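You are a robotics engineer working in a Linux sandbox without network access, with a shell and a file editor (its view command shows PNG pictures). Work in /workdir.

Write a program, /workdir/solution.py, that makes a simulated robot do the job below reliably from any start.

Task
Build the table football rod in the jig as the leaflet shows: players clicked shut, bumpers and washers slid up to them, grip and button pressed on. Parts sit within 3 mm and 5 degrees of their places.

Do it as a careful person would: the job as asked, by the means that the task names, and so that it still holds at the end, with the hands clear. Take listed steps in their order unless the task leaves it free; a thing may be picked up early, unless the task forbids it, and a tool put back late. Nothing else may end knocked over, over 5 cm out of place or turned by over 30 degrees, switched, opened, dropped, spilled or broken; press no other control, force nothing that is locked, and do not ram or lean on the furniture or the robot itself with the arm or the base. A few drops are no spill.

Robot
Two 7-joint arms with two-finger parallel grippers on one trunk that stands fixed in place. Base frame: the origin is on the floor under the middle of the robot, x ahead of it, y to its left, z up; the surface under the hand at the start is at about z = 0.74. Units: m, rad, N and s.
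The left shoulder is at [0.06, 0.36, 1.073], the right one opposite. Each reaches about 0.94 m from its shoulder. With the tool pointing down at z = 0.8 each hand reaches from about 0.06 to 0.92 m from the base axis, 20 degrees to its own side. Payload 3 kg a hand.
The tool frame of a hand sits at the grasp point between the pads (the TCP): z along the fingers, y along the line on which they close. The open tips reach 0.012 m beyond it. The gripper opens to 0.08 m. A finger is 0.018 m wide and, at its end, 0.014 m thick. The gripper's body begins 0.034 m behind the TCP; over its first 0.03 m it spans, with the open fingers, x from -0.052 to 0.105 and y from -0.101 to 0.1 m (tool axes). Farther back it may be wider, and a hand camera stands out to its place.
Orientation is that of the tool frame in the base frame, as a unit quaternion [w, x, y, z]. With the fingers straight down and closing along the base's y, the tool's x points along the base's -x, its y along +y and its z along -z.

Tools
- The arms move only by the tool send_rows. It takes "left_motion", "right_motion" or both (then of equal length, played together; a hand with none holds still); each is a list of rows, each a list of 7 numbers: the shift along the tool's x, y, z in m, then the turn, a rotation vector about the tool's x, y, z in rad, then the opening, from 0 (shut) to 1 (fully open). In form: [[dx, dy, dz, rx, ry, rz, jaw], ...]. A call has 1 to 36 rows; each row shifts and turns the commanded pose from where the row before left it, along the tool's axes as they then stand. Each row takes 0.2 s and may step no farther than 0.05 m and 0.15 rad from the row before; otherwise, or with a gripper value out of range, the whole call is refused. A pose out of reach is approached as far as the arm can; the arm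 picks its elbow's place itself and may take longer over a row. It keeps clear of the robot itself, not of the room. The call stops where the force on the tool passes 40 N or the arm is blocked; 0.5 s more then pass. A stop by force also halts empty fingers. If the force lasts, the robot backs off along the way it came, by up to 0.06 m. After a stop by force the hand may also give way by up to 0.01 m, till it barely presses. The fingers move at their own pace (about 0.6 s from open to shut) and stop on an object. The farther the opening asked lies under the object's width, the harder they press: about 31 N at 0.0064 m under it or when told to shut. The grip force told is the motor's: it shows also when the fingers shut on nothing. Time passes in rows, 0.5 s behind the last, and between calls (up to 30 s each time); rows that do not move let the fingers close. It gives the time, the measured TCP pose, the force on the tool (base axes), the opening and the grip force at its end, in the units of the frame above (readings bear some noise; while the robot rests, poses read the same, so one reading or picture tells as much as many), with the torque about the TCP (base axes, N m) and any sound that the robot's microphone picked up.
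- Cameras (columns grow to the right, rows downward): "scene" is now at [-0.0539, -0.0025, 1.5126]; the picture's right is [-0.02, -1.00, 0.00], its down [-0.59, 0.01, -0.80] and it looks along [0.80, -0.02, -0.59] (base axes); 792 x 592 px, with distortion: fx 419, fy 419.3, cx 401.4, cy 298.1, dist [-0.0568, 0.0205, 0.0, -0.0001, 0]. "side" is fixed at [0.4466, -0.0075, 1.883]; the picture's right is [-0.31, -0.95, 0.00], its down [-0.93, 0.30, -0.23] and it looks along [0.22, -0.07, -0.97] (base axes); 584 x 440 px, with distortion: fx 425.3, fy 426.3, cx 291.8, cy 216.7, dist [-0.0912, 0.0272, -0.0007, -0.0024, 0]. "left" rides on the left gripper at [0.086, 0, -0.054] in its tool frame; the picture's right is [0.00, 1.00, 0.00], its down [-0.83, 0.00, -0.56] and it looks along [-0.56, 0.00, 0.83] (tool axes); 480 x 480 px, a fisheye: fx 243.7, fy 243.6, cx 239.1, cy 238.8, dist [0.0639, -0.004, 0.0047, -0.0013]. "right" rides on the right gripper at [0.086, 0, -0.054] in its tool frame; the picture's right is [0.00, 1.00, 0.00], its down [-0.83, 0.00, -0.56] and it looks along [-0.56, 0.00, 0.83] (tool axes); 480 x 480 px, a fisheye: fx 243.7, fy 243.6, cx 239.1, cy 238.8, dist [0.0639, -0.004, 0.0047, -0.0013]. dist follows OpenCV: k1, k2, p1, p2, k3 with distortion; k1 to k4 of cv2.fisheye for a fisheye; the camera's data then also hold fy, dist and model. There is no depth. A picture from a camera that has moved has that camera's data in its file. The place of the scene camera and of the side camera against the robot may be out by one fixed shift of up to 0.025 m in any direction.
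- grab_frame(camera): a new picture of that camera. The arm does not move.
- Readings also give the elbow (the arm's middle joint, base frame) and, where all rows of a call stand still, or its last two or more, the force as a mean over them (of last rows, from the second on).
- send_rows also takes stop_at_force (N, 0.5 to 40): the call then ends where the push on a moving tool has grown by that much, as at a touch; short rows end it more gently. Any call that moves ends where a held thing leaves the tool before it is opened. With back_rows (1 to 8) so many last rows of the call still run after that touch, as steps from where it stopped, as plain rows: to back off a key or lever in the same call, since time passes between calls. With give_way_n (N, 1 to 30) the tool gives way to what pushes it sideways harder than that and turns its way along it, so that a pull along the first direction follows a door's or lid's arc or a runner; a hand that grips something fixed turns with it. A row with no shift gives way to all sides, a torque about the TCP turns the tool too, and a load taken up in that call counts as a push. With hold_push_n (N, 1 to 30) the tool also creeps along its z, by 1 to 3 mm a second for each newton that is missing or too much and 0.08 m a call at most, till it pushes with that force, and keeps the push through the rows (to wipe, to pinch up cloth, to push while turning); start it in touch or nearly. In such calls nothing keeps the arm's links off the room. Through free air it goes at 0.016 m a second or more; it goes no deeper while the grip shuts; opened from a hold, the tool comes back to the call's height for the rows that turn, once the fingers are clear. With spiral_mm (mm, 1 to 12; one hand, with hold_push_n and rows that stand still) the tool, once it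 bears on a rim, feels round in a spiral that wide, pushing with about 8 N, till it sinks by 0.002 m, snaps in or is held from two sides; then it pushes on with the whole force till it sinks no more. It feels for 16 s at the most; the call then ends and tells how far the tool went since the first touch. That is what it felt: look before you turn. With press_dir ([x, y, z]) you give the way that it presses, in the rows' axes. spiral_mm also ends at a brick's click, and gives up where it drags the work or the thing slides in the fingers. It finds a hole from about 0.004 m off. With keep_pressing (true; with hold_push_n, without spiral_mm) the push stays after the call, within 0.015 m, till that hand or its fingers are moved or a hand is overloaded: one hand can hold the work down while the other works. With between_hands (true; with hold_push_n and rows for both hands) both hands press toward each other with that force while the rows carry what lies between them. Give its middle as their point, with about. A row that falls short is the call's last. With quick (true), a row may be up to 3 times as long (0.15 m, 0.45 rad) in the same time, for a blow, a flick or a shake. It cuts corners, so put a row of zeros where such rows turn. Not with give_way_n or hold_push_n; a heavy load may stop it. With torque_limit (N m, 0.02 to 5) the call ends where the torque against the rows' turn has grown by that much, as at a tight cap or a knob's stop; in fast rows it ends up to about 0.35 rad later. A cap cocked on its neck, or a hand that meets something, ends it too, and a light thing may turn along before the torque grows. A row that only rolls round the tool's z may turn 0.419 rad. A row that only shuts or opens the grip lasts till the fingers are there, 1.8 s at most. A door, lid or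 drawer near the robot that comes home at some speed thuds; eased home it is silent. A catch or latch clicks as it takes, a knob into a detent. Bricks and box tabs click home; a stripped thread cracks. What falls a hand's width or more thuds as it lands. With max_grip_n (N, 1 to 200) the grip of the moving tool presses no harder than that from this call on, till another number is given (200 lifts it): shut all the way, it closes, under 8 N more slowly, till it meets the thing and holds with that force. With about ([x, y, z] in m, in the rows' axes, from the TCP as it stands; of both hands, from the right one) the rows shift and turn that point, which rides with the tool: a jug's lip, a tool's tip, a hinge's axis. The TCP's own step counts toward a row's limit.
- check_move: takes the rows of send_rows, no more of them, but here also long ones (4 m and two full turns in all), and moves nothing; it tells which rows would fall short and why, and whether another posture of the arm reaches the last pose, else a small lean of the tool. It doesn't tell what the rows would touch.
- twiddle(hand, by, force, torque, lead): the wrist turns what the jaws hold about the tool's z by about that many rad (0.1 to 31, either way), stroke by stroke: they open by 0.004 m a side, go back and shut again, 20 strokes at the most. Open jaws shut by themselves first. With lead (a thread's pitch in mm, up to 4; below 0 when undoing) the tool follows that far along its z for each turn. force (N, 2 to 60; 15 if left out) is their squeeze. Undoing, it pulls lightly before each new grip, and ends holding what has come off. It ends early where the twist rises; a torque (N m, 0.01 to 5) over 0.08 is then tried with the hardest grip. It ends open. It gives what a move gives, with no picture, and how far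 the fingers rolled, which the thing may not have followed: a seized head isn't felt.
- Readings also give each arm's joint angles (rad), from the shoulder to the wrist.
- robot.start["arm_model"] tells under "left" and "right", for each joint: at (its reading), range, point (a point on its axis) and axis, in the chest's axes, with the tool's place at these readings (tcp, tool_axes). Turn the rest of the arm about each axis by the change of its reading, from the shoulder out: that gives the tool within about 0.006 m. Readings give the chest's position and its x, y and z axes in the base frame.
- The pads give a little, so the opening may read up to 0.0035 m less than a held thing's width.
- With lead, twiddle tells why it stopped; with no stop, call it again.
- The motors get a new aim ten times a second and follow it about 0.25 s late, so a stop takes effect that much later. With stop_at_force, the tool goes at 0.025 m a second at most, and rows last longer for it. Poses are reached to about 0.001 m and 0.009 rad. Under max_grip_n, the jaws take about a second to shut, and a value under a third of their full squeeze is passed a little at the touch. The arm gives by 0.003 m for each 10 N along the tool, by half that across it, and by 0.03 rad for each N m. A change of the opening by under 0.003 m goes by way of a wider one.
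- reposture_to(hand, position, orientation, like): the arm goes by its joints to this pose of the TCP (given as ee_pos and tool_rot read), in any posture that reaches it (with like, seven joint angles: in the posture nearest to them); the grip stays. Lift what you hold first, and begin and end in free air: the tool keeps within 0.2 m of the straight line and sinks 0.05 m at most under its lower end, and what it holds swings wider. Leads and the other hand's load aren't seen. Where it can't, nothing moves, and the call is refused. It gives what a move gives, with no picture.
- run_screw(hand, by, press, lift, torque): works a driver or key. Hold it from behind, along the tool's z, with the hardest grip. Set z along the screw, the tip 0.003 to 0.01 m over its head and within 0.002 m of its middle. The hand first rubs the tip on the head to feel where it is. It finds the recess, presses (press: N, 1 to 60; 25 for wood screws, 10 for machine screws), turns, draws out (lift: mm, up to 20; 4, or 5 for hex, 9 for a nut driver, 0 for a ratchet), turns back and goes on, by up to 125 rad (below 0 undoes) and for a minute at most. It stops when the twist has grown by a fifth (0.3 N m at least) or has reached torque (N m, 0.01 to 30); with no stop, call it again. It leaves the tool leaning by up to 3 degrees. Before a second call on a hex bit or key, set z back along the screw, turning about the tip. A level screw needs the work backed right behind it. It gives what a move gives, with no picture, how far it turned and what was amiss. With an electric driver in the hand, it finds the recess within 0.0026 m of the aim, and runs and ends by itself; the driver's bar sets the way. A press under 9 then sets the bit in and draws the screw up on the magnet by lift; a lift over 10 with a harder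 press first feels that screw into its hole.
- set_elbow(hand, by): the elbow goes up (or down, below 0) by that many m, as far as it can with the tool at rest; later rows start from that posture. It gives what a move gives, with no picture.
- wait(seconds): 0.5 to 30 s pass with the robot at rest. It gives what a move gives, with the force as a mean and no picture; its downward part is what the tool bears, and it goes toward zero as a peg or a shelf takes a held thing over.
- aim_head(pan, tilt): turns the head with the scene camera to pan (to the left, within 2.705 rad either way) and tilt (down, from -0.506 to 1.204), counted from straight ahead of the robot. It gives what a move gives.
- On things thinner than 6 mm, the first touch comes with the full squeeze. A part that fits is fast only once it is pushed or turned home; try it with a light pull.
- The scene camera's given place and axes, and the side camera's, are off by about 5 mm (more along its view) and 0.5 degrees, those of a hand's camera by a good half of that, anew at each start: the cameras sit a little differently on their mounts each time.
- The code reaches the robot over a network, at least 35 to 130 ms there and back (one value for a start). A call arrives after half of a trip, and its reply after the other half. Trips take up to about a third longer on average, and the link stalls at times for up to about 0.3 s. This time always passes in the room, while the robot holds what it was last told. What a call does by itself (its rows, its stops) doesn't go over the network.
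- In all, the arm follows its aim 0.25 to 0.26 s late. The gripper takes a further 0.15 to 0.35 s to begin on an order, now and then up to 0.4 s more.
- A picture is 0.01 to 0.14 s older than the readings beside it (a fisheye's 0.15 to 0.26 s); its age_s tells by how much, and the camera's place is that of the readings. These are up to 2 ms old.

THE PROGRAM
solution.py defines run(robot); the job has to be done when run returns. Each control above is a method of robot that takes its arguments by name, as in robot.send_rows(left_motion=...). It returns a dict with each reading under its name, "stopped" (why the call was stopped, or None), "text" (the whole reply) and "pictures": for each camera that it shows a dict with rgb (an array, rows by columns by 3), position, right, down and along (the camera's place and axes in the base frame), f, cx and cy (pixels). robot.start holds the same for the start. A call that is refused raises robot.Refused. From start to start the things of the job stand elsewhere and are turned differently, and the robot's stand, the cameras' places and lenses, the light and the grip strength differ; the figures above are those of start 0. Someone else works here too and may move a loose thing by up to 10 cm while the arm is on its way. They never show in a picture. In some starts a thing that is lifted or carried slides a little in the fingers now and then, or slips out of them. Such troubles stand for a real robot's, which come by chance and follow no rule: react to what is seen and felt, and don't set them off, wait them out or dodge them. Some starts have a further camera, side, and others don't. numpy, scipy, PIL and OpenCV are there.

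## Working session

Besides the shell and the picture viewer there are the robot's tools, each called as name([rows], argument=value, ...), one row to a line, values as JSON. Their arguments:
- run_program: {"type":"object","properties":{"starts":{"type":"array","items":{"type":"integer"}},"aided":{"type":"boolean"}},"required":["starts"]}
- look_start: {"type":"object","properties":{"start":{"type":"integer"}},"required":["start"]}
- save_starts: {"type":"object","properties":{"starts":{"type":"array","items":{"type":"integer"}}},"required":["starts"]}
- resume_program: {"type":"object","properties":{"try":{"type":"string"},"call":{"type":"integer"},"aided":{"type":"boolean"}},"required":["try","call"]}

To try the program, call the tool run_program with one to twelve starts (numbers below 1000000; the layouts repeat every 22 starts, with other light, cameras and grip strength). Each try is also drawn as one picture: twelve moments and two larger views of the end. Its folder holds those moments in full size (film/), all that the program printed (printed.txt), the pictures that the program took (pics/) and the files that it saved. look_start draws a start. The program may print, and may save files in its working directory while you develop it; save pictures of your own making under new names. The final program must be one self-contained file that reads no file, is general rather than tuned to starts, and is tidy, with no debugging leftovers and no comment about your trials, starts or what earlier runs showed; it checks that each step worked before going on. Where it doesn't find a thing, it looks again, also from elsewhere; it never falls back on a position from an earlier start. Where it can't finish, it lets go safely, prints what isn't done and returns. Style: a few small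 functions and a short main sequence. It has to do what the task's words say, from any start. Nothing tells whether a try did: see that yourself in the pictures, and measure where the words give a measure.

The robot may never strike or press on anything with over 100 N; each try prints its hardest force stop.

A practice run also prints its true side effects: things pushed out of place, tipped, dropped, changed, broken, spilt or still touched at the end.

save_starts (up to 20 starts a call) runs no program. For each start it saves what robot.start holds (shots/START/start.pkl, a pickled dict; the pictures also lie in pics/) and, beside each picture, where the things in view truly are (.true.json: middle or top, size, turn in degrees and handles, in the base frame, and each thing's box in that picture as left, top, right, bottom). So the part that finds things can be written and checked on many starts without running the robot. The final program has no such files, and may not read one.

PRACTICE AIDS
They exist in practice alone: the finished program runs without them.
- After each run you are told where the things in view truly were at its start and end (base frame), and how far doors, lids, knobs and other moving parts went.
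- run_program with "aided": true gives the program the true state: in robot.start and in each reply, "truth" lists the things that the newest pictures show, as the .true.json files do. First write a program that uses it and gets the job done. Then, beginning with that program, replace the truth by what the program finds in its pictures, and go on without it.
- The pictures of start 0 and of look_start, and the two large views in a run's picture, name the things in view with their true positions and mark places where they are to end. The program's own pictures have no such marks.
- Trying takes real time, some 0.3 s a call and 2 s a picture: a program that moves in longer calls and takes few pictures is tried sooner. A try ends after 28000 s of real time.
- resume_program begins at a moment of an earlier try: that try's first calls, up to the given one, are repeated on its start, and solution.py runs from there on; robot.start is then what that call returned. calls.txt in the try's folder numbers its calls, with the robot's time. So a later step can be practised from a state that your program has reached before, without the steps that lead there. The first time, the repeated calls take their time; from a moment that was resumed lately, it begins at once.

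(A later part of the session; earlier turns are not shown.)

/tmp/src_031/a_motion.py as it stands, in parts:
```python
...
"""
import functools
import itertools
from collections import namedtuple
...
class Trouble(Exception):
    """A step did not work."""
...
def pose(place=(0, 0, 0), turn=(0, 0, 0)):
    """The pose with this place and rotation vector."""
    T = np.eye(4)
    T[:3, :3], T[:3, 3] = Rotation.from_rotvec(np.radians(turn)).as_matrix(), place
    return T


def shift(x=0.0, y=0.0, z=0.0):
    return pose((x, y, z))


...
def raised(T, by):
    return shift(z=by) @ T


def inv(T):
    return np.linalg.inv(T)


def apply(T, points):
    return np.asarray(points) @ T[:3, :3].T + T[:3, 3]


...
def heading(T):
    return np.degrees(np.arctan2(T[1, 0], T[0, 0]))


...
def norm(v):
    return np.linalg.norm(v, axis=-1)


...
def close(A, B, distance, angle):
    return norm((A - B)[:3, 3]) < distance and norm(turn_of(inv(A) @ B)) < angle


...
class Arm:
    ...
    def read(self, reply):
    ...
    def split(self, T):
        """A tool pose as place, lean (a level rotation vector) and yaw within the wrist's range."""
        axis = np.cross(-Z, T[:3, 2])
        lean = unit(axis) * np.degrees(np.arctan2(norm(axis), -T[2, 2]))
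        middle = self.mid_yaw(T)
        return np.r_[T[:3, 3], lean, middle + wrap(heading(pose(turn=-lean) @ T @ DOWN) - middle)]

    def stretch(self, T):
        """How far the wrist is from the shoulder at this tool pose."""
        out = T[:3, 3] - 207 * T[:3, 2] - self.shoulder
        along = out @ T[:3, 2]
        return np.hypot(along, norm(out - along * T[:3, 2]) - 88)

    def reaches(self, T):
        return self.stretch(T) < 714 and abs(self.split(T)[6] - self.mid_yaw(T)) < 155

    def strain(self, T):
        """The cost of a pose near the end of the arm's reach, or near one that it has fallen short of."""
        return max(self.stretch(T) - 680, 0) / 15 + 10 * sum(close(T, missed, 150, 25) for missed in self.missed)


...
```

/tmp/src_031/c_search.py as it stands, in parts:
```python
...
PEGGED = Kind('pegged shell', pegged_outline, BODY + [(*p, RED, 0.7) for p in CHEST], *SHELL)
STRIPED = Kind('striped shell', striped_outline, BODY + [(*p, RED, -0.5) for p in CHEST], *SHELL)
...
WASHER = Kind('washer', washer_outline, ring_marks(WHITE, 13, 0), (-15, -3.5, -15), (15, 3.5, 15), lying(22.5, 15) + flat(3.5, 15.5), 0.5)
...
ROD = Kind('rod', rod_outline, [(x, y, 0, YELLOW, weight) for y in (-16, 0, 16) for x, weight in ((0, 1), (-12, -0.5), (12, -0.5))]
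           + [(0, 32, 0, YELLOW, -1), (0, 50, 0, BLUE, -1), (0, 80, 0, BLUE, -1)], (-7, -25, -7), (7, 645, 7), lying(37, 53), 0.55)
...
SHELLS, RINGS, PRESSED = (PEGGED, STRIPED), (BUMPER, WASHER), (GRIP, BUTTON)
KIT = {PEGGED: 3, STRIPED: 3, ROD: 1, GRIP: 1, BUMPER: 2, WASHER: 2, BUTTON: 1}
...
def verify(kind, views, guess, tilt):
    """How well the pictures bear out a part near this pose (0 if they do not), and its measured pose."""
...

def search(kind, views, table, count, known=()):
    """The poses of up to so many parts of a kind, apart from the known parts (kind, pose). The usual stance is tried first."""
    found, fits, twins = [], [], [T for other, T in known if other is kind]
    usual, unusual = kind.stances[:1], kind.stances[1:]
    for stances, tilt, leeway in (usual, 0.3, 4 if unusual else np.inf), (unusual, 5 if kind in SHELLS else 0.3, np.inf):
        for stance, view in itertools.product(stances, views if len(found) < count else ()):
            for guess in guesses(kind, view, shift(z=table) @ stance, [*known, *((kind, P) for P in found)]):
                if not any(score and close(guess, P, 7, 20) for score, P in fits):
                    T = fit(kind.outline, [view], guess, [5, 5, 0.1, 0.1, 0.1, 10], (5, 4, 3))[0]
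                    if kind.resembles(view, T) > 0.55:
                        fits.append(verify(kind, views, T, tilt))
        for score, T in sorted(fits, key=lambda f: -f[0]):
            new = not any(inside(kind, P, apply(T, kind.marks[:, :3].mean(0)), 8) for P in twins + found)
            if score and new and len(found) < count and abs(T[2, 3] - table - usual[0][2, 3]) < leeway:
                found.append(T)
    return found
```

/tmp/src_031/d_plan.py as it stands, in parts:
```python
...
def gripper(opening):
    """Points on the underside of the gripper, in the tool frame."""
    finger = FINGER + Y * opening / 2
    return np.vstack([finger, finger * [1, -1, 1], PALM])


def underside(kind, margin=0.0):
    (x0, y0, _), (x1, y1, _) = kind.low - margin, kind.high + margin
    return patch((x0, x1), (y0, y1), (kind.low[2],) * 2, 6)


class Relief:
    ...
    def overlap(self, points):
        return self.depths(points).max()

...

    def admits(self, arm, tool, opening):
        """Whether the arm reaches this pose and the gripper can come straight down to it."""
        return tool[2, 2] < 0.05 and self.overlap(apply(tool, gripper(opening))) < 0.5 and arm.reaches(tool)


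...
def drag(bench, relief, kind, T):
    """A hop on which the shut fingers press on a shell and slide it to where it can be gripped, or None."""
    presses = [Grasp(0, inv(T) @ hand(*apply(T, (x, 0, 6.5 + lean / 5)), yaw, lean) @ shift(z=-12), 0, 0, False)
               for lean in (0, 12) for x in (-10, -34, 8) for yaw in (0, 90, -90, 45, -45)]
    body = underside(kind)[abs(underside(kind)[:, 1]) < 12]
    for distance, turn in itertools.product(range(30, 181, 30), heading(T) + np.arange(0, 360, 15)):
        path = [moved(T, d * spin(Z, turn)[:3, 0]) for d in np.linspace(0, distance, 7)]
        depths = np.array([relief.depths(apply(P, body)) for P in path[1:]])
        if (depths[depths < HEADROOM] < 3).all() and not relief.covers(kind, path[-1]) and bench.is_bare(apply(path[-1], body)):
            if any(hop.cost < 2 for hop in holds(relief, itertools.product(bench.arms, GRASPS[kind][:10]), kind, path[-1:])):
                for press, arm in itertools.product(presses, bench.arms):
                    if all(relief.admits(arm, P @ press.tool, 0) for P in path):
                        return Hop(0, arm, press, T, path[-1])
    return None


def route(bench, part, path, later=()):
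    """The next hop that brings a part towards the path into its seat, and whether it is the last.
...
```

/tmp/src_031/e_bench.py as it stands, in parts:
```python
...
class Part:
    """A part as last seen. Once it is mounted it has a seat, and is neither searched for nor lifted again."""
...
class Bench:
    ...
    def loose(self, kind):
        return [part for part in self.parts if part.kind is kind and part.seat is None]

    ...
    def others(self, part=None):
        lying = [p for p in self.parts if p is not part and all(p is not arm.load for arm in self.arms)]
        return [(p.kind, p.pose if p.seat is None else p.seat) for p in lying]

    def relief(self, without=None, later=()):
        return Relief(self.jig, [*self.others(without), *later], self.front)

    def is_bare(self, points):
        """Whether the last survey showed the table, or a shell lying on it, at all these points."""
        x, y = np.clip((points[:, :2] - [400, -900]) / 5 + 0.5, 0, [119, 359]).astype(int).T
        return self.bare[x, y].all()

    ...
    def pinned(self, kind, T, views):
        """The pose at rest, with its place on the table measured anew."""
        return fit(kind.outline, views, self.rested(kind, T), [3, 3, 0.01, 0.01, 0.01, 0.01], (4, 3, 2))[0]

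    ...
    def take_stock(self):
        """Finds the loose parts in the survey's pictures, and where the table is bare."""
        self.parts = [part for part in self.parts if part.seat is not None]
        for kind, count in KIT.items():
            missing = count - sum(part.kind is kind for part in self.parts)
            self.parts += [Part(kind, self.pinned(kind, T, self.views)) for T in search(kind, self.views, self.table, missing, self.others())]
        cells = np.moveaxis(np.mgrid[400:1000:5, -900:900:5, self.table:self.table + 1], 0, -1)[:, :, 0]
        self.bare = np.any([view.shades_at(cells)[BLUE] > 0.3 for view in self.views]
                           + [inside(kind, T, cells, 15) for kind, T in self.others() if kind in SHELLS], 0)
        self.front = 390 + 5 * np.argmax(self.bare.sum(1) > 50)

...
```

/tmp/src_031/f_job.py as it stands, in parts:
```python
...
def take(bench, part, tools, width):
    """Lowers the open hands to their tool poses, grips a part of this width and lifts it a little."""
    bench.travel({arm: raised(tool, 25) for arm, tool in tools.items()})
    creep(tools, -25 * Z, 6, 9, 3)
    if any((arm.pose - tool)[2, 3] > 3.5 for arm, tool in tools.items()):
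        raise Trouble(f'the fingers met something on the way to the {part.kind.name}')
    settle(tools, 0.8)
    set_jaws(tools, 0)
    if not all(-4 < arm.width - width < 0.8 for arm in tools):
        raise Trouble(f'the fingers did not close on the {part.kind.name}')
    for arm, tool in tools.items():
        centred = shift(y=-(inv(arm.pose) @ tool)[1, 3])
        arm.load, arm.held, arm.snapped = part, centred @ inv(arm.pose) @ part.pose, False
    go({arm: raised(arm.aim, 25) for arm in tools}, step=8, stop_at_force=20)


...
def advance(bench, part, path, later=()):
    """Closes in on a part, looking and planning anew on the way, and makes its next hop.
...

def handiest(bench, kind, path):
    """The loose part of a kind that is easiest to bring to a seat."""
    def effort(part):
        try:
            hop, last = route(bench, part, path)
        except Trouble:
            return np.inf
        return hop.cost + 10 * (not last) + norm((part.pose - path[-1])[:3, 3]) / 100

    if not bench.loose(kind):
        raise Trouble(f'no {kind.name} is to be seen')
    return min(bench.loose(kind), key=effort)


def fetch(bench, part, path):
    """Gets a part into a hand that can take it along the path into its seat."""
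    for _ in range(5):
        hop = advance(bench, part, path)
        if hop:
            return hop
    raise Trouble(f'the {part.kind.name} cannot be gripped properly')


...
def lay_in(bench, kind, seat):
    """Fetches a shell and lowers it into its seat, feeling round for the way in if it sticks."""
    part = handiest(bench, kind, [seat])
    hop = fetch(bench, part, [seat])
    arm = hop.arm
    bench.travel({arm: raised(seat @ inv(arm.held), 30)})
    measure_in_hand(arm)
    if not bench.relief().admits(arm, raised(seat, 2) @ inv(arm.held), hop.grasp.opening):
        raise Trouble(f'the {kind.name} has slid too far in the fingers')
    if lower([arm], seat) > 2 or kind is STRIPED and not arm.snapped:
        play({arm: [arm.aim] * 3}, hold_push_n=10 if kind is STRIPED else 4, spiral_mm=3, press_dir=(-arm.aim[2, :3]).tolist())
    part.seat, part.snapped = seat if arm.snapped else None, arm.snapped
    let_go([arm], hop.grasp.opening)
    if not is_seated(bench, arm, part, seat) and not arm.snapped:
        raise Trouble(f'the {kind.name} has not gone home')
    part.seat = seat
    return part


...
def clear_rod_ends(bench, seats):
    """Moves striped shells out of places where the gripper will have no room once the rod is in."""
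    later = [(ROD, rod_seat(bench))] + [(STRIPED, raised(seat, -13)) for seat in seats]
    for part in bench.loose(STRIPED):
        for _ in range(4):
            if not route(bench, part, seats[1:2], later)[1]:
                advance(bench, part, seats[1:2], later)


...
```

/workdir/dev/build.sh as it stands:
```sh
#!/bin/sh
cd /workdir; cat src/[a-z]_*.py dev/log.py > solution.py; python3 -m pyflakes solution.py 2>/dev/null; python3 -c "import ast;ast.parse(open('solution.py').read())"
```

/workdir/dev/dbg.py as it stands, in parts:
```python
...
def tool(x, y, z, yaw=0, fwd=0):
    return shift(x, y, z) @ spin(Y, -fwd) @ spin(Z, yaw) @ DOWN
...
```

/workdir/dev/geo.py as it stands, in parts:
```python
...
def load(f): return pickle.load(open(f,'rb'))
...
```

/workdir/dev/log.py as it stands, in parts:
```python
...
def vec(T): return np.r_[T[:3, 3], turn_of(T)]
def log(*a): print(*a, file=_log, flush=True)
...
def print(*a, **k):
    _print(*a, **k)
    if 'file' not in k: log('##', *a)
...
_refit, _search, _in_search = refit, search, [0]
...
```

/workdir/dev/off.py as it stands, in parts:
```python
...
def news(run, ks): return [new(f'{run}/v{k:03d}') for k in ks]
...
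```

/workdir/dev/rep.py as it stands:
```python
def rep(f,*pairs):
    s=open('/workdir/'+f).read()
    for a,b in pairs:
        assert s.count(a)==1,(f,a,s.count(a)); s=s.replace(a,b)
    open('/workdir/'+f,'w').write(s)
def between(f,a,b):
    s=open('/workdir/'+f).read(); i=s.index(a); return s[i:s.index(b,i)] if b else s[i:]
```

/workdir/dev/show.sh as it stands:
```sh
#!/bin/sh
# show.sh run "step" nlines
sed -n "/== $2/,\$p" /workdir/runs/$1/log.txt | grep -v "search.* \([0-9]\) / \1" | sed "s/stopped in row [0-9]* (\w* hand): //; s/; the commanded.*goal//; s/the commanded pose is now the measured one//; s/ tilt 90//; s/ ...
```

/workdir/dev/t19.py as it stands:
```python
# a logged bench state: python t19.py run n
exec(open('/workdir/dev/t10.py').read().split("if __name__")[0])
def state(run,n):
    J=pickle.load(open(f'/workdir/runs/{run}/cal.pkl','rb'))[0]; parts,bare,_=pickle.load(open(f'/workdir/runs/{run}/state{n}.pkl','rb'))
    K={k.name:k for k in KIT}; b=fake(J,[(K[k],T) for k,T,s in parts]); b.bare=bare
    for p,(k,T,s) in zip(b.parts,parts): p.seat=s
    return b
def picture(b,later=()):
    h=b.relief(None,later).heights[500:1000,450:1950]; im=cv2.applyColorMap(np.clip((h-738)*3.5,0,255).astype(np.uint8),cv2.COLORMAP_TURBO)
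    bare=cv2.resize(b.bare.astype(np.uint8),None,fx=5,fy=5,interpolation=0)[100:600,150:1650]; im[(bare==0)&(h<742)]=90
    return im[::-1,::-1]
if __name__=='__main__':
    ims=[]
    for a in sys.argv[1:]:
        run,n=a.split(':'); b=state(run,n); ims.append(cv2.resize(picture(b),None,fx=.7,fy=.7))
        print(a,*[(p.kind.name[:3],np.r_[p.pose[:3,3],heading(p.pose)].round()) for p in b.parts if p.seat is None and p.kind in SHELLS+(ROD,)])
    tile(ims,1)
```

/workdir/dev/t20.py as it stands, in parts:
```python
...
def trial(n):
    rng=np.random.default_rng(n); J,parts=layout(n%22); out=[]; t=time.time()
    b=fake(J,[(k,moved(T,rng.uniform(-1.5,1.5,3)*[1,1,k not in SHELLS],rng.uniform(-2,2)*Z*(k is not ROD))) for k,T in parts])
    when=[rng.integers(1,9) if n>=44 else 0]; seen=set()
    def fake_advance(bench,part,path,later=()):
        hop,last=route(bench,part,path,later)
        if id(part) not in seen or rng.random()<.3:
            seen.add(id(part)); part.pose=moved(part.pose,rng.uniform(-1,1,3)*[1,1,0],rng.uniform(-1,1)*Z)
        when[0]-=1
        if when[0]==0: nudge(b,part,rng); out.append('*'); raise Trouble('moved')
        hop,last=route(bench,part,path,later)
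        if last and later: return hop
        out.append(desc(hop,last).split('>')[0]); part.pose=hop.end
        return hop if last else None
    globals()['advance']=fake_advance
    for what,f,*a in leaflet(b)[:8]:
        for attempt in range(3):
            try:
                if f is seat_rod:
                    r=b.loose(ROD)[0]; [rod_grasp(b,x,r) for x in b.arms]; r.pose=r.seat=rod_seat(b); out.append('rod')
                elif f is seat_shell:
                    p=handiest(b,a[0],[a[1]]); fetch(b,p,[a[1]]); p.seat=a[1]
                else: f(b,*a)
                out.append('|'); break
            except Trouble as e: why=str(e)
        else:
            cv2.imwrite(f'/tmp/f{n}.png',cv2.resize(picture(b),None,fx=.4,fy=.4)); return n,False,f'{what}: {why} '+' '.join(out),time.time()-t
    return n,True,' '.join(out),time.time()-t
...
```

```bash
cd /workdir && sh dev/show.sh 031_start106 "right washer" 22 190; echo; sh dev/show.sh 031_start107 "right washer" 22 190; echo;  sh dev/show.sh 031_start102 "rod (" 14 170; echo; sh dev/show.sh 031_start102 "right washer" 36 170 | grep -v creep
```

```text
== right washer (call 463, real 1066s) [-16 17 -3 107 1 55 -20] [15 56 8 66 -12 50 -64]
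 fit washer [v096] q0.81 [641.7 -316.2 763.9] d [-0.4 -0.9 1. 0.2 -0. -0.1] 
 fit washer [v096, v097] q0.81 [641.3 -315.4 762.6] d [-0.4 0. -0.3 0.1 -0. -0.7] 
 hop right last cost 0.2 open 46 [641. -316. 768. 0. -5. 0. 90.] -> [810. -488. 798. 0. 0. -0. 90.]
 creep c473 r [-0. -0. -25.] False off [0.2 -0.4 0.7] w46.3 F [0.2 0.1 0.6]
 c477 t830 r [641. -315.8 768.2] w28.4 F [-0.4 -1.2 -0.2] {} the force on the tool passed its limit at 40 N (the readings are from after the stop); 
 fit washer [v098] q0.47 [780.6 -524.2 794. ] d [0.1 0.1 1.1 0. 0.1 0.1] 
 creep c489 r [0. 27. 0.] False off [0.2 -0.6 0. ] w28.4 F [0. -0.3 -0.4]
 thread True [0.2 22.4 0. ] of 23.0
 creep c495 r [-0. -0. -25.] False off [-0.5 -0.1 0.6] w32.4 F [-0.4 -0.1 0.6]
 creep c505 r [0.1 144.6 0. ] False off [-0.5 -0.1 0.2] w20.3 F [-0.1 -0.5 0.4]
 creep c509 r [0. 8. 0.] False off [-0.8 -0.6 0. ] w20.3 F [0.4 -0.5 0.1]
 fit washer [v099, v100] q0.70 [810.9 -345.3 793.1] d [0.9 -1. 0.3 -0. -0. 0.3] 
== left washer (call 519, real 1158s) [-9 51 13 73 -12 57 -84] [-6 17 -13 107 5 56 -22]
 fit washer [v101] q0.77 [641.1 58.2 765.4] d [-0.7 2.5 2.4 -0.1 0. -0.2] 
 fit washer [v101, v102] q0.80 [641.4 57. 763.8] d [0.1 0.4 0.8 -0.2 0. -0.3] 
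 hop left last cost 1.0 open 46 [641. 56. 768. 0. -5. 0. -90.] -> [810. 159. 798. 0. -5. 0. -90.]
 creep c529 l [-0. -0. -25.] False off [-0.3 0.5 -0.3] w46.2 F [0. 0.4 -0.3]
 fit washer [v103] q0.72 [778.7 194.6 793.6] d [0.1 0. 0.1 -0. -0.1 0. ] 
 creep c542 l [-0. -27. -0.] False off [0.3 0.3 0.2] w28.3 F [0. 0.1 0.3]
 thread True [-0.4 22.6 0.2] of 23.0
 creep c548 l [-0. -0. -25.] False off [0.4 -0.4 0.4] w32.3 F [-0.5 0.1 0.5]

== right washer (call 395, real 783s) [-15 17 -4 107 2 56 -20] [7 56 14 67 -16 54 -66]
 fit washer [v069] q0.85 [641.8 -266. 763. ] d [-0.1 0.7 0.4 0.2 -0. -0.4] 
 fit washer [v069, v070] q0.82 [641.5 -265.9 762.8] d [-0.4 -0.2 0.2 0.2 -0. -0.3] 
 hop right last cost 0.2 open 46 [641. -266. 768. -0. -5. 0. 90.] -> [810. -438. 798. -0. 0. 0. 90.]
 creep c405 r [-0. -0. -25.] False off [-0.1 0.3 -0.2] w46.2 F [0.9 0.6 -0.6]
 c406 t621 r [641. -265.4 768.1] w28.4 F [-0.2 -0.2 0.9] {} the force on the tool passed its limit at 40 N (the readings are from after the stop); 
 fit washer [v071] q0.54 [780.2 -474.1 793.6] d [0.1 0. 1.4 -0. 0. 0.1] 
 creep c418 r [-0. 27. -0.] False off [-0.1 0.2 0.9] w28.4 F [0.2 -1.4 -2.4]
 thread True [-0.1 23.2 0.9] of 23.0
 creep c424 r [-0. -0. -25.] False off [0. 0.7 0.8] w32.2 F [0.5 0.1 0.4]
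 creep c434 r [-0. 143.8 -0. ] False off [-1.5 0.7 0.4] w20.3 F [-0.1 -0.7 -0.5]
 creep c437 r [-0. 8. -0.] False off [-0. -0.2 0.3] w20.3 F [0. -1. 0.2]
 fit washer [v072, v073] q0.71 [810.1 -296.1 792.6] d [-0.1 -1.8 0.1 0. -0. -0.1] 
 creep c448 r [-0. -0. -25.] False off [1.2 -0.7 -0.7] w32.3 F [-0.1 0.1 -0.5]
 creep c451 r [-0. 1.8 -0. ] False off [0.1 -0.4 -0.2] w20.2 F [0.3 0.8 -0.3]
 creep c454 r [-0. 8. -0.] False off [0.3 -0.2 0.2] w20.2 F [0.4 -0.5 -0.9]
 fit washer [v074, v075] q0.70 [810. -295.9 792.7] d [-0.2 -1.7 0.1 -0.1 0. -0. ] 
 creep c465 r [-0. -0. -25.] False off [-0.4 -0.8 1.4] w32.3 F [0.3 0.7 -0.6]
 creep c468 r [-0. 1.7 -0. ] False off [0.6 -1.1 -0.3] w20.2 F [-0.1 -0.7 0. ]
 creep c471 r [-0. 8. -0.] False off [0.1 -0.1 0.3] w20.2 F [-0.2 -0.2 0.2]
 fit washer [v076, v077] q0.70 [810.1 -295.7 792.3] d [-0.2 -1.4 -0.2 -0. -0. 0.4] 
== left washer (call 478, real 891s) [-5 52 13 72 -12 57 -80] [-15 16 -4 108 1 56 -20]

== rod (call 167, real 492s) [-10 13 14 124 -5 43 7] [2 44 27 75 -20 65 -119]
 fit rod [v045] q0.25 [891. -407.6 778.7] d [3.9 -0.5 -3.7 -0. 0. 0. ] 
## rod: the rod is not where it was
 state1
 fit rod [v050] q0.96 [905.1 -490.9 777.6] d [0.1 -0.2 0.3 -0.1 0. 0. ] 
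 fit rod [v050, v051] q0.96 [905.2 -490.8 777.3] d [0. -0.1 0.1 -0.1 -0. -0. ] 
 hop right last cost 0.0 open 50 [685. -611. 754. -0. -0. 0. -4.] -> [791. -180. 807. 0. 0. -0. 0.]
 creep c187 r [-0. -0. -25.] False off [-0.2 -0.4 -0.1] w29.9 F [-0.4 -0.2 -0.8]
 creep c187 l [-0. -0. -25.] False off [0.3 0.8 0.1] w30.3 F [0.4 0.5 -0.6]
 c199 t396 r [809.6 -501.2 795.2] w13.7 F [0.3 -0.5 -0.6] {stop_a: 5} STOP 
 c199 t396 l [809.1 103. 794.8] w13.6 F [0.2 1.5 1.1] {stop_a: 5} STOP 
 c200 t398 r [809.9 -501.1 795.2] w13.7 F [-0.8 -0.1 0.2] {stop_a: 5} STOP 
 c200 t398 l [809. 103.2 794.8] w13.6 F [-0.4 -0.3 -0.1] {stop_a: 5} STOP 
 creep c200 r [-0. -0. -20.] True off [0.4 -0.4 3.9] w13.7 F [-0.8 -0.1 0.2]

== right washer (call 418, real 891s) [-19 17 1 107 -1 56 -19] [15 56 14 69 -30 40 -49]
 fit washer [v081] q0.87 [641.3 5.3 763.6] d [-0.6 -0.2 0.8 0.2 0. 0.5] 
 fit washer [v081, v082] q0.88 [641.5 6.2 762.4] d [0.1 0.3 -0.4 0.2 -0. -0.1] 
 hop right last cost 0.5 open 46 [641. 6. 768. 0. -5. 0. 90.] -> [810. -539. 798. 0. -5. 0. 90.]
 fit washer [v083] q0.62 [779.9 -572.7 793.7] d [0.1 0.1 1.9 0. 0.1 -0.1] 
 thread True [-0.2 23.3 -0.3] of 23.0
 fit washer [v084, v085] q0.71 [810.3 -395.6 792.6] d [0. -1.1 -0. -0.1 -0. 0.7] 
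 fit washer [v086, v087] q0.69 [810.4 -395.7 792.9] d [0.2 -1.1 0.3 -0.1 -0. 0.3] 
== left washer (call 495, real 994s) [-16 52 18 73 -17 57 -86] [-20 17 2 107 -1 57 -18]
## left washer: there is no room to handle the washer
 state2
 fit washer [v096] q0.85 [641.7 -366.3 763.7] d [0. -0.3 1.1 0.3 -0. -0.1] 
 fit washer [v096, v097] q0.88 [641.6 -365.7 762.9] d [-0.1 -0.2 0.2 0.2 -0. -0.6] 
 hop right via cost 6.7 open 46 [641. -366. 768. 0. -5. 0. 90.] -> [685. -80. 761. 0. 0. -0. 180.]
 fit washer [v098] q0.68 [684.6 -76.6 782.1] d [-0.3 -0.3 0.2 -0. 0.1 -0. ] 
 c530 t901 r [685.4 -79.5 759.1] w28.4 F [-0.6 0.1 0.5] {stop_a: 5} STOP 
 gap -1.5
 fit washer [v099] q0.86 [686. -81.2 755. ] d [0.7 -1.7 -0.2 0. 0. -0.1] 
 fit washer [v099, v100] q0.89 [686. -81.2 754.9] d [0.2 -0.1 -0.4 0. 0. 0. ] 
 hop left last cost 1.2 open 46 [686. -81. 761. -5. 0. 0. -0.] -> [809. 108. 798. 0. -9. 0. -90.]
 fit washer [v101] q0.82 [778.8 142.2 793.4] d [0.1 0.3 -0.2 -0. -0.1 -0. ] 
 thread True [0.3 21.7 -0.5] of 23.0
```

```bash
cd /workdir && grep -n "search \(washer\|rod\)" runs/031_start102/log.txt | cut -c1-150; cat > /tmp/v.py <<'E'
exec(open("/workdir/dev/t19.py").read().rsplit("if __name__",1)[0])
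for n in 0,1,2:
    b=state('031_start102',n)
    print(n,[(p.kind.name[:4],vec(p.pose).round().tolist()) for p in b.parts if p.kind in (WASHER,ROD)])
E
python /tmp/v.py; grep -c . runs/031_start102/log.txt; grep -h "search rod" runs/0{25,26,27,28,29,30,31}*/log.txt | awk '{print $5,$6,$7,$8,$9,$10,$11,$12}' | sed 's/[][]//g' | awk '{x=$4; if (x<902||x>908||$1==0) print}' | head -20
```

```text
5:  search rod v000 4 1 / 1 [ 905. -491.  776.   -3.]
8:  search washer v000 4 2 / 2 [ 642.    6.  763. -180.] [ 647. -367.  760. -131.]
68:  search rod v037 8 1 / 1 [ 887. -407.  782.   -0.]
71:  search washer v037 8 2 / 2 [642.   6. 763.  -0.] [ 641. -366.  763.  180.]
78:  search rod v046 4 1 / 1 [ 906. -491.  776.   -0.]
81:  search washer v046 4 2 / 2 [642.   4. 764.  -3.] [891.  60. 763. 150.]
177:  search washer v088 8 1 / 1 [ 642. -366.  763.   -0.]
0 [('rod', [904.0, -491.0, 777.0, -0.0, -0.0, 0.0]), ('wash', [642.0, 6.0, 763.0, 0.0, 0.0, 0.0]), ('wash', [642.0, -366.0, 763.0, 0.0, 0.0, 0.0])]
1 [('rod', [887.0, -407.0, 782.0, 0.0, 0.0, 0.0]), ('wash', [642.0, 6.0, 763.0, 0.0, 0.0, 0.0]), ('wash', [641.0, -366.0, 763.0, 0.0, 0.0, 0.0])]
2 [('rod', [811.0, -525.0, 793.0, 0.0, 0.0, 0.0]), ('wash', [810.0, -396.0, 793.0, -0.0, 0.0, 0.0]), ('wash', [891.0, 60.0, 763.0, 0.0, 0.0, 150.0])]
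231
0 / 1     
0 / 1     
1 / 1  912. -445. 777. 6.
1 / 1  909. -444. 776. 4.
1 / 1  914. -445. 776. 6.
1 / 1  911. -444. 778. 6.
0 / 1     
1 / 1  888. -408. 782. -1.
1 / 1  810. -475. 784. -0.
1 / 1  811. -262. 799. 5.
1 / 1  810. -261. 800. -176.
1 / 1  810. -262. 800. 4.
1 / 1  810. -261. 800. -176.
1 / 1  909. -440. 774. -1.
1 / 1  909. -439. 775. 1.
1 / 1  810. -475. 782. -2.
0 / 1     
0 / 1     
1 / 1  810. -475. 781. 0.
1 / 1  811. -475. 782. -0.
```

```bash
cd /workdir && for r in 031_start106 031_start108 031_start102 031_start105; do echo $r; grep -B4 -A3 "^   c.*left the tool" runs/$r/log.txt | grep -v "search.* \([0-9]\) / \1" | sed "s/; the commanded.*//; s/  */ /g" | cut -c1-170; done; grep -c "left the tool" runs/0{1,2}*/log.txt | grep -v ":0"
```

```text
031_start106
 fit pegged ['v014'] q1.00 [691.9 185.7 746.5] d [-0.4 0.3 -0.4 -0.1 -0.3 0. ] 
 fit pegged ['v014', 'v015'] q1.00 [691.8 185.6 746.6] d [ 0.2 -0. -0.3 0. 0.1 -0.1] 
 hop right last cost 4.2 open 50 [678. 180. 755. 4. -11. 0. 22.] -> [ 795. -300. 795. 0. -12. 0. -0.]
 creep c38 r [ -0. -0. -25.] False off [-0.1 0.8 -0.4] w50.0 F [-0.1 0.6 0. ]
 c43 t96 r [678.5 180. 779.7] w0.0 F [-0.8 0.6 0.1] {'stop_a': 20} stopped in row 5 (right hand): the held thing left the tool
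## right pegged shell: stopped in row 5 (right hand): the held thing left the tool
 state0
--
 fit pegged ['v024'] q1.00 [693.8 185.1 747. ] d [ 0.4 -0. 0. 0.3 0.1 -0.1] 
 fit pegged ['v024', 'v025'] q0.97 [693.5 185.3 746.8] d [-0.3 0.2 -0.1 1.1 0.1 -0.1] 
 hop right last cost 4.2 open 50 [680. 180. 755. 4. -11. 0. 22.] -> [ 795. -300. 795. 0. -12. 0. -0.]
 creep c68 r [ -0. -0. -25.] False off [ 0.7 -0.1 0.1] w50.0 F [-0.1 0.1 -0.8]
 c70 t173 r [681. 179.9 780.2] w0.1 F [0.1 0.1 0.4] {'stop_a': 20} stopped in row 5 (right hand): the held thing left the tool
## right pegged shell: stopped in row 5 (right hand): the held thing left the tool
 state1
--
 fit pegged ['v038'] q1.00 [655.2 119.7 746.9] d [-0.4 -0.1 -0. 0.1 -0.3 0. ] 
 fit pegged ['v038', 'v039'] q0.99 [655.1 119.8 746.9] d [-0. 0.1 -0.1 0.4 -0.2 0. ] 
 hop right last cost 0.6 open 50 [643. 120. 754. 0. -0. 0. 0.] -> [ 798. -130. 794. 0. 0. -0. -0.]
 creep c139 r [ -0. -0. -25.] False off [-0.5 -0.1 -0.8] w50.4 F [ 0. -0.8 -1.5]
 c143 t308 r [643.2 120.1 779.1] w0.0 F [-1. 0.2 0.1] {'stop_a': 20} stopped in row 5 (right hand): the held thing left the tool
## middle pegged shell: stopped in row 5 (right hand): the held thing left the tool
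 state2
--
 fit stripe ['v070'] q1.00 [ 691.5 -456.4 745.9] d [ 0.4 0.3 -1. 0.5 -0.1 -0. ] 
 fit stripe ['v070', 'v071'] q0.95 [ 691.4 -456.4 746.1] d [ 0.4 0.1 -0.8 1. -0. 0. ] 
 hop right last cost 0.0 open 50 [ 672. -460. 754. 0. -0. 0. 10.] -> [ 791. -130. 807. 0. 0. -0. -0.]
 creep c293 r [ -0. -0. -25.] False off [ 0.3 0.1 -0.7] w50.2 F [-0.1 0. 0.7]
 c296 t557 r [ 672. -461.1 784.1] w0.3 F [-0.3 0.1 2.1] {} stopped in row 2 (right hand): the held thing left the tool
## middle striped shell: stopped in row 2 (right hand): the held thing left the tool
 state3
031_start108
 fit pegged ['v014'] q1.00 [590.1 150.6 746.6] d [-0.4 -0.1 0.1 -0.2 -0.3 -0. ] 
 fit pegged ['v014', 'v015'] q0.98 [590. 151. 746.7] d [-0.1 0.4 0.1 0.3 -0. 0.1] 
 hop right last cost 0.0 open 50 [600. 158. 753. 0. -0. 0. 216.] -> [ 798. -300. 793. -0. 0. 0. 0.]
 creep c38 r [ -0. -0. -25.] False off [-0.4 0. 0.3] w50.0 F [-0.4 1.1 0. ]
 c40 t96 r [599.5 158.5 777.8] w0.0 F [ 0.6 0.4 -0.1] {'stop_a': 20} stopped in row 5 (right hand): the held thing left the tool
## right pegged shell: stopped in row 5 (right hand): the held thing left the tool
 state0
031_start102
 fit stripe ['v034', 'v035'] q0.93 [ 835.3 -520.5 746.3] d [-0. -0. -0.4 0.3 0.4 -0. ] 
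 hop right via cost 7.7 open 50 [ 832. -501. 754. 0. 0. -0. -81.] -> [ 585. -420. 754. 0. -0. 0. 90.]
 creep c147 r [ -0. -0. -25.] False off [0.2 0.5 0.2] w50.3 F [ 0.4 -0.5 -1.2]
 fit stripe ['v036'] q0.84 [ 583.8 -398.6 775.6] d [ 0.3 -0.2 -0.7 0. -0.2 0. ] 
 c152 t283 r [ 582.5 -418.9 769.6] w0.2 F [0.2 0.1 0.2] {} stopped in row 3 (right hand): the held thing left the tool
## room for the rod: stopped in row 3 (right hand): the held thing left the tool
 state0
031_start105
 fit washer ['v077'] q0.87 [641.3 254.2 765.5] d [-0.5 -1.7 2.7 0.1 0. 2.2] 
 fit washer ['v077', 'v078'] q0.88 [641.3 255.7 763.6] d [-0.2 -0.7 0.8 0.2 0. 1. ] 
 hop left last cost 0.2 open 46 [641. 256. 768. 0. -5. 0. 90.] -> [810. 359. 798. 0. -0. 0. -90.]
 creep c493 l [ -0. -0. -25.] False off [ 0.7 0.2 -0.5] w46.1 F [-0.1 0.5 -0.2]
 c497 t814 l [727.6 342.2 793.8] w0.1 F [-0.3 0.5 -1. ] {} stopped in row 17 (left hand): the held thing left the tool
## left washer: stopped in row 17 (left hand): the held thing left the tool
 state0
runs/025_start40/log.txt:2
runs/029_start0/log.txt:2
```

```bash
cd /workdir && cat > /tmp/e.py <<'E'
exec(open('dev/rep.py').read())
rep('src/a_motion.py',
('''        return max(self.stretch(T) - 680, 0) / 15 + 10 * sum(close(T, missed, 150, 25) for missed in self.missed)''',
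'''        return np.interp(self.stretch(T), [680, 704, 714], [0, 1.6, 8]) + 10 * sum(close(T, missed, 150, 25) for missed in self.missed)'''),
('or near one that it has fallen short of', 'or near one at which it has failed'))
rep('src/c_search.py',
('def search(kind, views, table, count, known=()):\n    """The poses of up to so many parts of a kind, apart from the known parts (kind, pose). The usual stance is tried first."""\n    found, fits, twins = [], [], [T for other, T in known if other is kind]\n',
 'def search(kind, views, table, count, known=(), hints=()):\n    """The poses of up to so many parts of a kind, apart from the known parts (kind, pose). Hints and the usual stance come first."""\n    found, fits, twins = [], [verify(kind, views, T, 0.3) for T in hints], [T for other, T in known if other is kind]\n'))
rep('src/e_bench.py',
('''        self.parts = [part for part in self.parts if part.seat is not None]
        for kind, count in KIT.items():
            missing = count - sum(part.kind is kind for part in self.parts)
            self.parts += [Part(kind, self.pinned(kind, T, self.views)) for T in search(kind, self.views, self.table, missing, self.others())]
''','''        hints = {kind: [part.pose for part in self.loose(kind)] for kind in KIT}
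        self.parts = [part for part in self.parts if part.seat is not None]
        for kind, count in KIT.items():
            missing = count - sum(part.kind is kind for part in self.parts)
            found = search(kind, self.views, self.table, missing, self.others(), hints[kind])
            self.parts += [Part(kind, self.pinned(kind, T, self.views)) for T in found]
'''))
rep('src/d_plan.py',
('''    def admits(self, arm, tool, opening):
        """Whether the arm reaches this pose and the gripper can come straight down to it."""
        return tool[2, 2] < 0.05 and self.overlap(apply(tool, gripper(opening))) < 0.5 and arm.reaches(tool)
''','''    def admits(self, arm, tool, opening):
        """Whether the arm reaches this pose and the gripper can come straight down to it."""
        return tool[2, 2] < 0.05 and self.overlap(apply(tool, gripper(opening))) < 0.5 and arm.reaches(tool)
'''))
rep('src/f_job.py',
('''        raise Trouble(f'the fingers met something on the way to the {part.kind.name}')
''','''        for arm, tool in tools.items():
            arm.missed.append(tool)
        raise Trouble(f'the fingers met something on the way to the {part.kind.name}')
'''),
(between('src/f_job.py','def handiest(','def fetch('),
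'''def prospects(bench, kind, path, later=()):
    """The loose parts of a kind that can be handled, the easiest first, each with whether one hop brings it to the seat."""
    found = []
    for part in bench.loose(kind):
        with contextlib.suppress(Trouble):
            hop, last = route(bench, part, path, later)
            found.append((hop.cost + 10 * (not last) + norm((part.pose - path[-1])[:3, 3]) / 100, part, last))
    return [(part, last) for _, part, last in sorted(found, key=lambda prospect: prospect[0])]


def handiest(bench, kind, path):
    """The loose part of a kind that is easiest to bring to a seat."""
    if not bench.loose(kind):
        raise Trouble(f'no {kind.name} is to be seen')
    return next((part for part, _ in prospects(bench, kind, path)), bench.loose(kind)[0])


'''),
('''    if not bench.relief().admits(arm, raised(seat, 2) @ inv(arm.held), hop.grasp.opening):
''','''    if bench.relief().overlap(apply(seat @ inv(arm.held), gripper(hop.grasp.opening))) > 2.5:
        arm.missed.append(seat @ hop.grasp.tool)
'''),
('''    for part in bench.loose(STRIPED):
        for _ in range(4):
            if not route(bench, part, seats[1:2], later)[1]:
                advance(bench, part, seats[1:2], later)
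''','''    for _ in range(8):
        awkward = [part for part, last in prospects(bench, STRIPED, seats[1:2], later) if not last]
        if not awkward:
            return
        advance(bench, awkward[0], seats[1:2], later)
'''))
rep('src/a_motion.py',('import functools\n','import contextlib\nimport functools\n'))
rep('dev/log.py',('def search(kind, views, table, count, known=()):\n    _in_search[0] = 1; F = _search(kind, views, table, count, known)','def search(kind, views, table, count, known=(), hints=()):\n    _in_search[0] = 1; F = _search(kind, views, table, count, known, hints)'))
E
python /tmp/e.py; sed -n 30,60p dev/t20.py | cut -c1-220; python - <<'E'
import json,glob
for s in range(22):
    th={}
    for f in glob.glob(f'/workdir/shots/{s}/pics/*.true.json'):
        for t in json.load(open(f))['things']: th[(t['name'],tuple(t['centre']))]=t
    y0=[t['centre'][1] for t in th.values() if 'steel' in t['name']][0]
    print(s,y0,*[f"{t['name'][:1]}({t['centre'][0]*1e3:.0f},{(t['centre'][1]-y0)*1e3:.0f},{t['yaw']:.0f})" for t in sorted(th.values(),key=lambda t:t['name']) if 'shell' in t['name']])
E
```

```text
                    p=handiest(b,a[0],[a[1]]); fetch(b,p,[a[1]]); p.seat=a[1]
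                else: f(b,*a)
                out.append('|'); break
            except Trouble as e: why=str(e)
        else:
            cv2.imwrite(f'/tmp/f{n}.png',cv2.resize(picture(b),None,fx=.4,fy=.4)); return n,False,f'{what}: {why} '+' '.join(out),time.time()-t
    return n,True,' '.join(out),time.time()-t
if __name__=='__main__':
    ns=range(int(sys.argv[1]),int(sys.argv[2])) if len(sys.argv)==3 else list(map(int,sys.argv[2:]))
    with Pool(2) as P: R=P.map(trial,ns,1)
    for n,ok,s,t in R:
        if not ok or 'D' in s: print(n,n%22,'ok' if ok else 'FAIL',s,round(t))
    print(sum(r[1] for r in R),'of',len(R),'mean s',np.mean([r[3] for r in R]))
    F=[cv2.imread(f'/tmp/f{r[0]}.png') for r in R if not r[1]]
    if F: tile(F[:10],2)
0 -0.13 p(641,246,-115) p(776,409,8) p(672,417,170) s(714,-334,-2) s(624,-297,-24) s(766,-538,107)
1 -0.13 p(624,309,-34) p(841,369,170) p(646,429,-73) s(580,-56,-178) s(854,-341,-109) s(709,-394,-115)
2 -0.13 p(755,438,-121) p(818,310,39) p(636,331,114) s(641,-438,122) s(635,-285,110) s(863,-340,0)
3 -0.13 p(798,318,44) p(582,274,172) p(703,481,-69) s(811,-320,-133) s(635,-292,-62) s(664,-441,-162)
4 -0.13 p(625,295,-24) p(750,327,-139) p(717,482,24) s(720,-276,-89) s(581,-296,164) s(723,-486,28)
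5 -0.13 p(751,434,-146) p(631,274,146) p(610,461,22) s(641,-305,-87) s(643,-448,-140) s(791,-367,-174)
6 -0.13 p(739,458,108) p(627,323,45) p(801,315,-166) s(659,-244,-110) s(711,-327,-94) s(759,-457,137)
7 -0.18 p(706,257,-67) p(729,379,-91) p(682,492,-11) s(738,-364,80) s(609,-301,162) s(745,-463,84)
8 -0.13 p(719,275,124) p(832,386,179) p(640,486,103) s(650,-302,74) s(832,-306,-82) s(629,-419,-150)
9 0.07 p(642,285,176) p(756,457,-90) p(786,329,-117) s(611,-275,-100) s(806,-355,-177) s(627,-449,158)
10 -0.13 p(582,116,5) p(663,279,82) p(740,439,23) s(629,-260,-47) s(731,-396,-89) s(745,-477,-111)
11 -0.13 p(562,196,6) p(774,347,-158) p(629,475,119) s(687,-308,-50) s(847,-345,167) s(712,-411,-93)
12 -0.13 p(801,269,-69) p(639,528,65) p(814,406,-75) s(707,-315,53) s(597,-371,178) s(761,-479,-28)
13 -0.13 p(570,25,-171) p(640,321,106) p(739,499,-103) s(583,-236,-1) s(820,-323,-165) s(736,-482,-67)
14 -0.18 p(871,342,-65) p(670,395,-101) p(680,293,-81) s(682,-432,-94) s(687,-310,-137) s(832,-318,-171)
15 -0.13 p(673,257,-69) p(770,348,-88) p(760,483,-105) s(582,-57,6) s(772,-340,-3) s(625,-367,74)
16 -0.18 p(832,342,-176) p(683,490,-121) p(695,325,-61) s(627,-248,94) s(824,-324,118) s(673,-422,103)
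17 0.07 p(744,273,-115) p(790,496,126) p(694,392,74) s(677,-293,-131) s(796,-449,122) s(671,-457,16)
18 -0.13 p(671,307,-68) p(824,295,133) p(791,429,-143) s(669,-330,-80) s(822,-281,-70) s(635,-427,129)
19 -0.08 p(676,329,58) p(824,326,179) p(752,525,100) s(685,-259,-99) s(782,-365,-99) s(700,-497,-145)
20 -0.13 p(761,334,-13) p(608,294,126) p(654,470,70) s(841,-461,-1) s(797,-329,103) s(612,-469,166)
21 -0.13 p(643,251,109) p(698,351,105) p(705,461,-52) s(681,-175,5) s(826,-418,22) s(652,-402,42)
```

```bash
cd /workdir && cat > /tmp/e.py <<'E'
exec(open('dev/rep.py').read())
rep('dev/t20.py',
("    when=[rng.integers(1,9) if n>=44 else 0]; seen=set()\n",
"""    when=[rng.integers(1,9) if 44<=n<1000 or n>=2000 else 0]; seen=set()
    if n>=1000:
        b.parts=[p for p in b.parts if p.kind not in SHELLS]
        for k,side in [(PEGGED,1)]*3+[(STRIPED,-1)]*3:
            while True:
                T=pose((rng.uniform(560,875),J[1,3]+side*rng.uniform(20,530),746.8),Z*rng.uniform(0,360))@shift(23); foot=apply(T,underside(k,4))
                if b.relief().overlap(foot)<1 and b.is_bare(foot) and foot[:,0].max()<915: break
            b.parts.append(Part(k,T))
    b.parts=[b.parts[i] for i in rng.permutation(len(b.parts))]
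"""))
E
python /tmp/e.py; export OMP_NUM_THREADS=1; time python dev/t20.py 0 44 2>&1 | cut -c1-170 | tail -14;  time python dev/t20.py 1000 1080 2>&1 | grep -v " ok " | cut -c1-170 | tail -20
```

```text
2 2 ok R4 | l6 R1 | l7 L3 | rD0 r6 | rod | R0 | R2 | R7 | 5
8 8 ok l7 R0 | l10 R1 | L4 | rD0 r5 | rod | R0 | R0 | R5 | 5
14 14 ok R2 | lD0 l8 R0 | L4 | r8 | rod | R0 | R0 | R3 | 3
21 21 ok R0 | l5 R1 | L3 | rD0 r8 | rod | R0 | R0 | R5 | 5
23 1 ok R2 | l5 R1 | L10 | rD0 r6 | rod | R0 | R0 | L9 | 5
24 2 ok R4 | l6 R1 | l7 L3 | rD0 r6 | rod | R0 | R2 | R7 | 5
30 8 ok l7 R0 | l10 R1 | L4 | rD0 r5 | rod | R0 | R0 | R5 | 5
33 11 ok R0 | l5 R1 | L3 | rD0 r7 | rod | R0 | R0 | R5 | 4
36 14 ok R2 | lD0 l8 R0 | L4 | r8 | rod | R0 | R0 | R3 | 3
42 20 ok R0 | l5 R1 | L3 | rD0 r6 | rod | R0 | R0 | r13 R5 | 6
43 21 ok R0 | l5 R1 | L3 | rD0 r8 | rod | R0 | R0 | R5 | 4
44 of 44 mean s 4.73369006135247
1028 16 FAIL left pegged shell: there is no room to handle the pegged shell l7 R0 | l5 R0 | 6
79 of 80 mean s 5.032023182511329
real	1m44.566s
user	3m24.599s
sys	0m2.543s

real	3m25.427s
user	6m36.414s
sys	0m3.655s
```

```bash
cd /workdir && export OMP_NUM_THREADS=1; time python dev/t20.py 2000 2100 2>&1 | grep -v " ok " | cut -c1-170 | tail -20; python - <<'E'
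import cv2,glob,numpy as np
F=[cv2.imread(f) for f in sorted(glob.glob('/tmp/f[12]0??.png'))]; print(len(F))
while len(F)%2: F.append(0*F[0])
cv2.imwrite('/tmp/a.png',np.vstack([np.hstack(F[i:i+2]) for i in range(0,len(F),2)]))
E
```

```text
100 of 100 mean s 6.118989083766937
1
real	5m8.705s
user	10m1.440s
sys	0m6.048s
```

View /tmp/a.png

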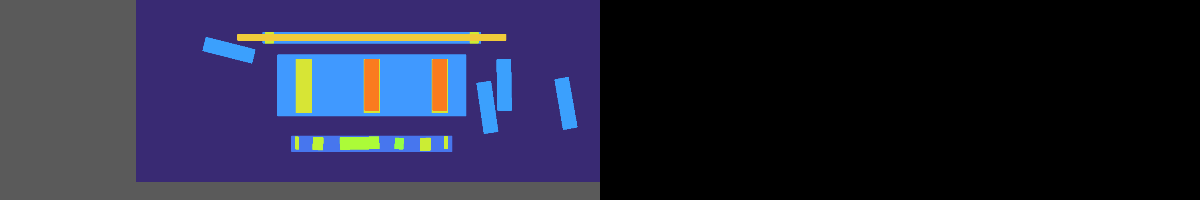

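```bash
cd /workdir && export OMP_NUM_THREADS=1; sed -i 's/for lean in (0, 12) for x in (-10, -34, 8)/for lean in (0, 12, 24) for x in (-10, -34, 8)/' src/d_plan.py; python dev/t20.py x 1028 14 2>&1 | cut -c1-170 | tail -4;  python dev/t20.py x 1028 14 2 | tail -4 | cut -c1-170; python dev/t31.py 031_start102:1:46:4 031_start102:0:37:8; sh dev/build.sh; rm -rf /tmp/src_032; cp -r src /tmp/src_032
```

```text
1028 16 ok lD0 l9 R4 | l5 R0 | L4 | r16 r4 | rod | R0 | R0 | R6 | 6
14 14 ok R2 | lD0 l8 R0 | L4 | r8 | rod | R0 | R0 | R3 | 3
2 of 2 mean s 4.8551846742630005
1028 16 ok lD0 l9 R4 | l5 R0 | L4 | r16 r4 | rod | R0 | R0 | R6 | 6
14 14 ok R2 | lD0 l8 R0 | L4 | r8 | rod | R0 | R0 | R3 | 3
2 2 ok R4 | l6 R1 | l7 L3 | rD0 r6 | rod | R0 | R2 | R7 | 4
3 of 3 mean s 4.693113327026367multiprocessing.pool.RemoteTraceback: 
"""
Traceback (most recent call last):
  File "/workdir/dev/t31.py", line 12, in one
    out=f'{a} {len(b.parts)} {time.time()-t:.0f}s '+' '.join(err(p.kind,p.pose,tr) for p in b.parts if p.seat is None and p.kind in SHELLS)
                                                    ~~~~~~~~^^^^^^^^^^^^^^^^^^^^^^^^^^^^^^^^^^^^^^^^^^^^^^^^^^^^^^^^^^^^^^^^^^^^^^^^^^^^^^^
  File "/workdir/dev/t31.py", line 12, in <genexpr>
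    out=f'{a} {len(b.parts)} {time.time()-t:.0f}s '+' '.join(err(p.kind,p.pose,tr) for p in b.parts if p.seat is None and p.kind in SHELLS)
                                                             ~~~^^^^^^^^^^^^^^^^^^
  File "/workdir/dev/t31.py", line 6, in err
    c=apply(T,(kind.low+kind.high)/2); m=min([t for t in truth if kind.name.split()[0] in t['name']],key=lambda t:norm(np.array(t['centre'])*1000-c))
                                         ~~~^^^^^^^^^^^^^^^^^^^^^^^^^^^^^^^^^^^^^^^^^^^^^^^^^^^^^^^^^^^^^^^^^^^^^^^^^^^^^^^^^^^^^^^^^^^^^^^^^^^^^^^^^
ValueError: min() iterable argument is empty
"""

The above exception was the direct cause of the following exception:

Traceback (most recent call last):
  File "/workdir/dev/t31.py", line 22, in <module>
    with Pool(2) as P: print(*P.map(one,sys.argv[1:],1),sep='\n')
                              ~~~~~^^^^^^^^^^^^^^^^^^^^
ValueError: min() iterable argument is empty
```

```bash
cd /workdir && cat > dev/t33.py <<'E'
# offline re-survey without truth: run:state:firstview:count
exec(open("/workdir/dev/t19.py").read().rsplit("if __name__",1)[0])
from multiprocessing import Pool
def one(a):
    run,n,k,c=a.split(':'); J,m=pickle.load(open(f'/workdir/runs/{run}/cal.pkl','rb'))
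    for h in m: ARMS[h].mount=m[h]
    b=state(run,n); b.views=news(run,range(int(k),int(k)+int(c))); t=time.time(); b.take_stock()
    return f'{a} {len(b.parts)} {time.time()-t:.0f}s '+' '.join(f'{p.kind.name[:2]}({p.pose[0,3]:.0f},{p.pose[1,3]:.0f},{p.pose[2,3]:.0f},{heading(p.pose):.0f})' for p in b.parts if p.seat is None)
with Pool(2) as P: print(*P.map(one,sys.argv[1:],1),sep='\n')
E
export OMP_NUM_THREADS=1; grep -h "search grip" runs/031_start10{6,8,5}/log.txt | cut -c1-40; python dev/t33.py 031_start102:1:46:4 031_start102:0:37:8 031_start106:0:16:8 031_start106:1:26:4 031_start108:0:16:8
```

```text
  search grip v000 4 1 / 1 [ 642. -101. 
  search grip v016 8 1 / 1 [ 641. -101. 
  search grip v026 4 1 / 1 [ 642. -101. 
  search grip v040 8 1 / 1 [ 641. -101. 
  search grip v072 4 1 / 1 [ 642. -100. 
  search grip v000 4 1 / 1 [ 643. -100. 
  search grip v016 8 1 / 1 [ 641. -101. 
  search grip v016 12 1 / 1 [ 641. -101.
  search grip v000 4 1 / 1 [642.  99. 76
  search grip v079 8 1 / 1 [641. 100. 76
031_start102:1:46:4 13 9s st(584,-399,747,91) st(703,-507,747,-47) st(705,-614,747,-4) ro(905,-491,777,0) gr(643,-151,762,0) bu(639,-45,763,0) bu(639,-315,763,0) wa(642,5,763,0) wa(891,60,763,150) bu(641,-252,761,0)
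031_start102:0:37:8 13 32s st(702,-507,747,-47) st(584,-398,747,91) st(704,-613,747,-4) ro(887,-407,782,0) gr(641,-151,762,0) bu(639,-45,763,0) bu(639,-315,763,0) wa(642,6,763,0) wa(641,-366,763,0) bu(641,-252,761,0)
031_start106:0:16:8 13 41s pe(693,185,747,22) pe(804,280,747,-53) pe(807,149,747,-137) st(617,-572,747,-141) st(691,-457,747,10) st(842,-404,747,20) ro(904,-440,777,-0) gr(641,-101,762,-0) bu(639,-265,763,-0) bu(639,5,763,-0) wa(642,56,763,-0) wa(641,-316,763,-0) bu(641,-202,761,-0)
031_start106:1:26:4 13 16s pe(804,280,747,-53) pe(696,184,747,26) pe(807,149,747,-137) st(691,-457,747,10) st(617,-571,747,-141) st(843,-404,747,20) ro(905,-441,777,-0) gr(642,-101,762,-0) bu(639,-265,763,-0) bu(639,5,763,-0) wa(642,55,763,-0) wa(642,-311,763,-0) bu(641,-203,761,-0)
031_start108:0:16:8 12 73s pe(767,226,747,77) pe(632,347,747,160) pe(590,152,747,-145) st(775,-464,747,-167) st(607,-622,747,-104) ro(905,-440,777,0) gr(641,-101,762,0) bu(639,5,763,0) bu(639,-265,763,0) wa(642,56,763,0) wa(642,-316,763,0) bu(641,-202,761,0)
```

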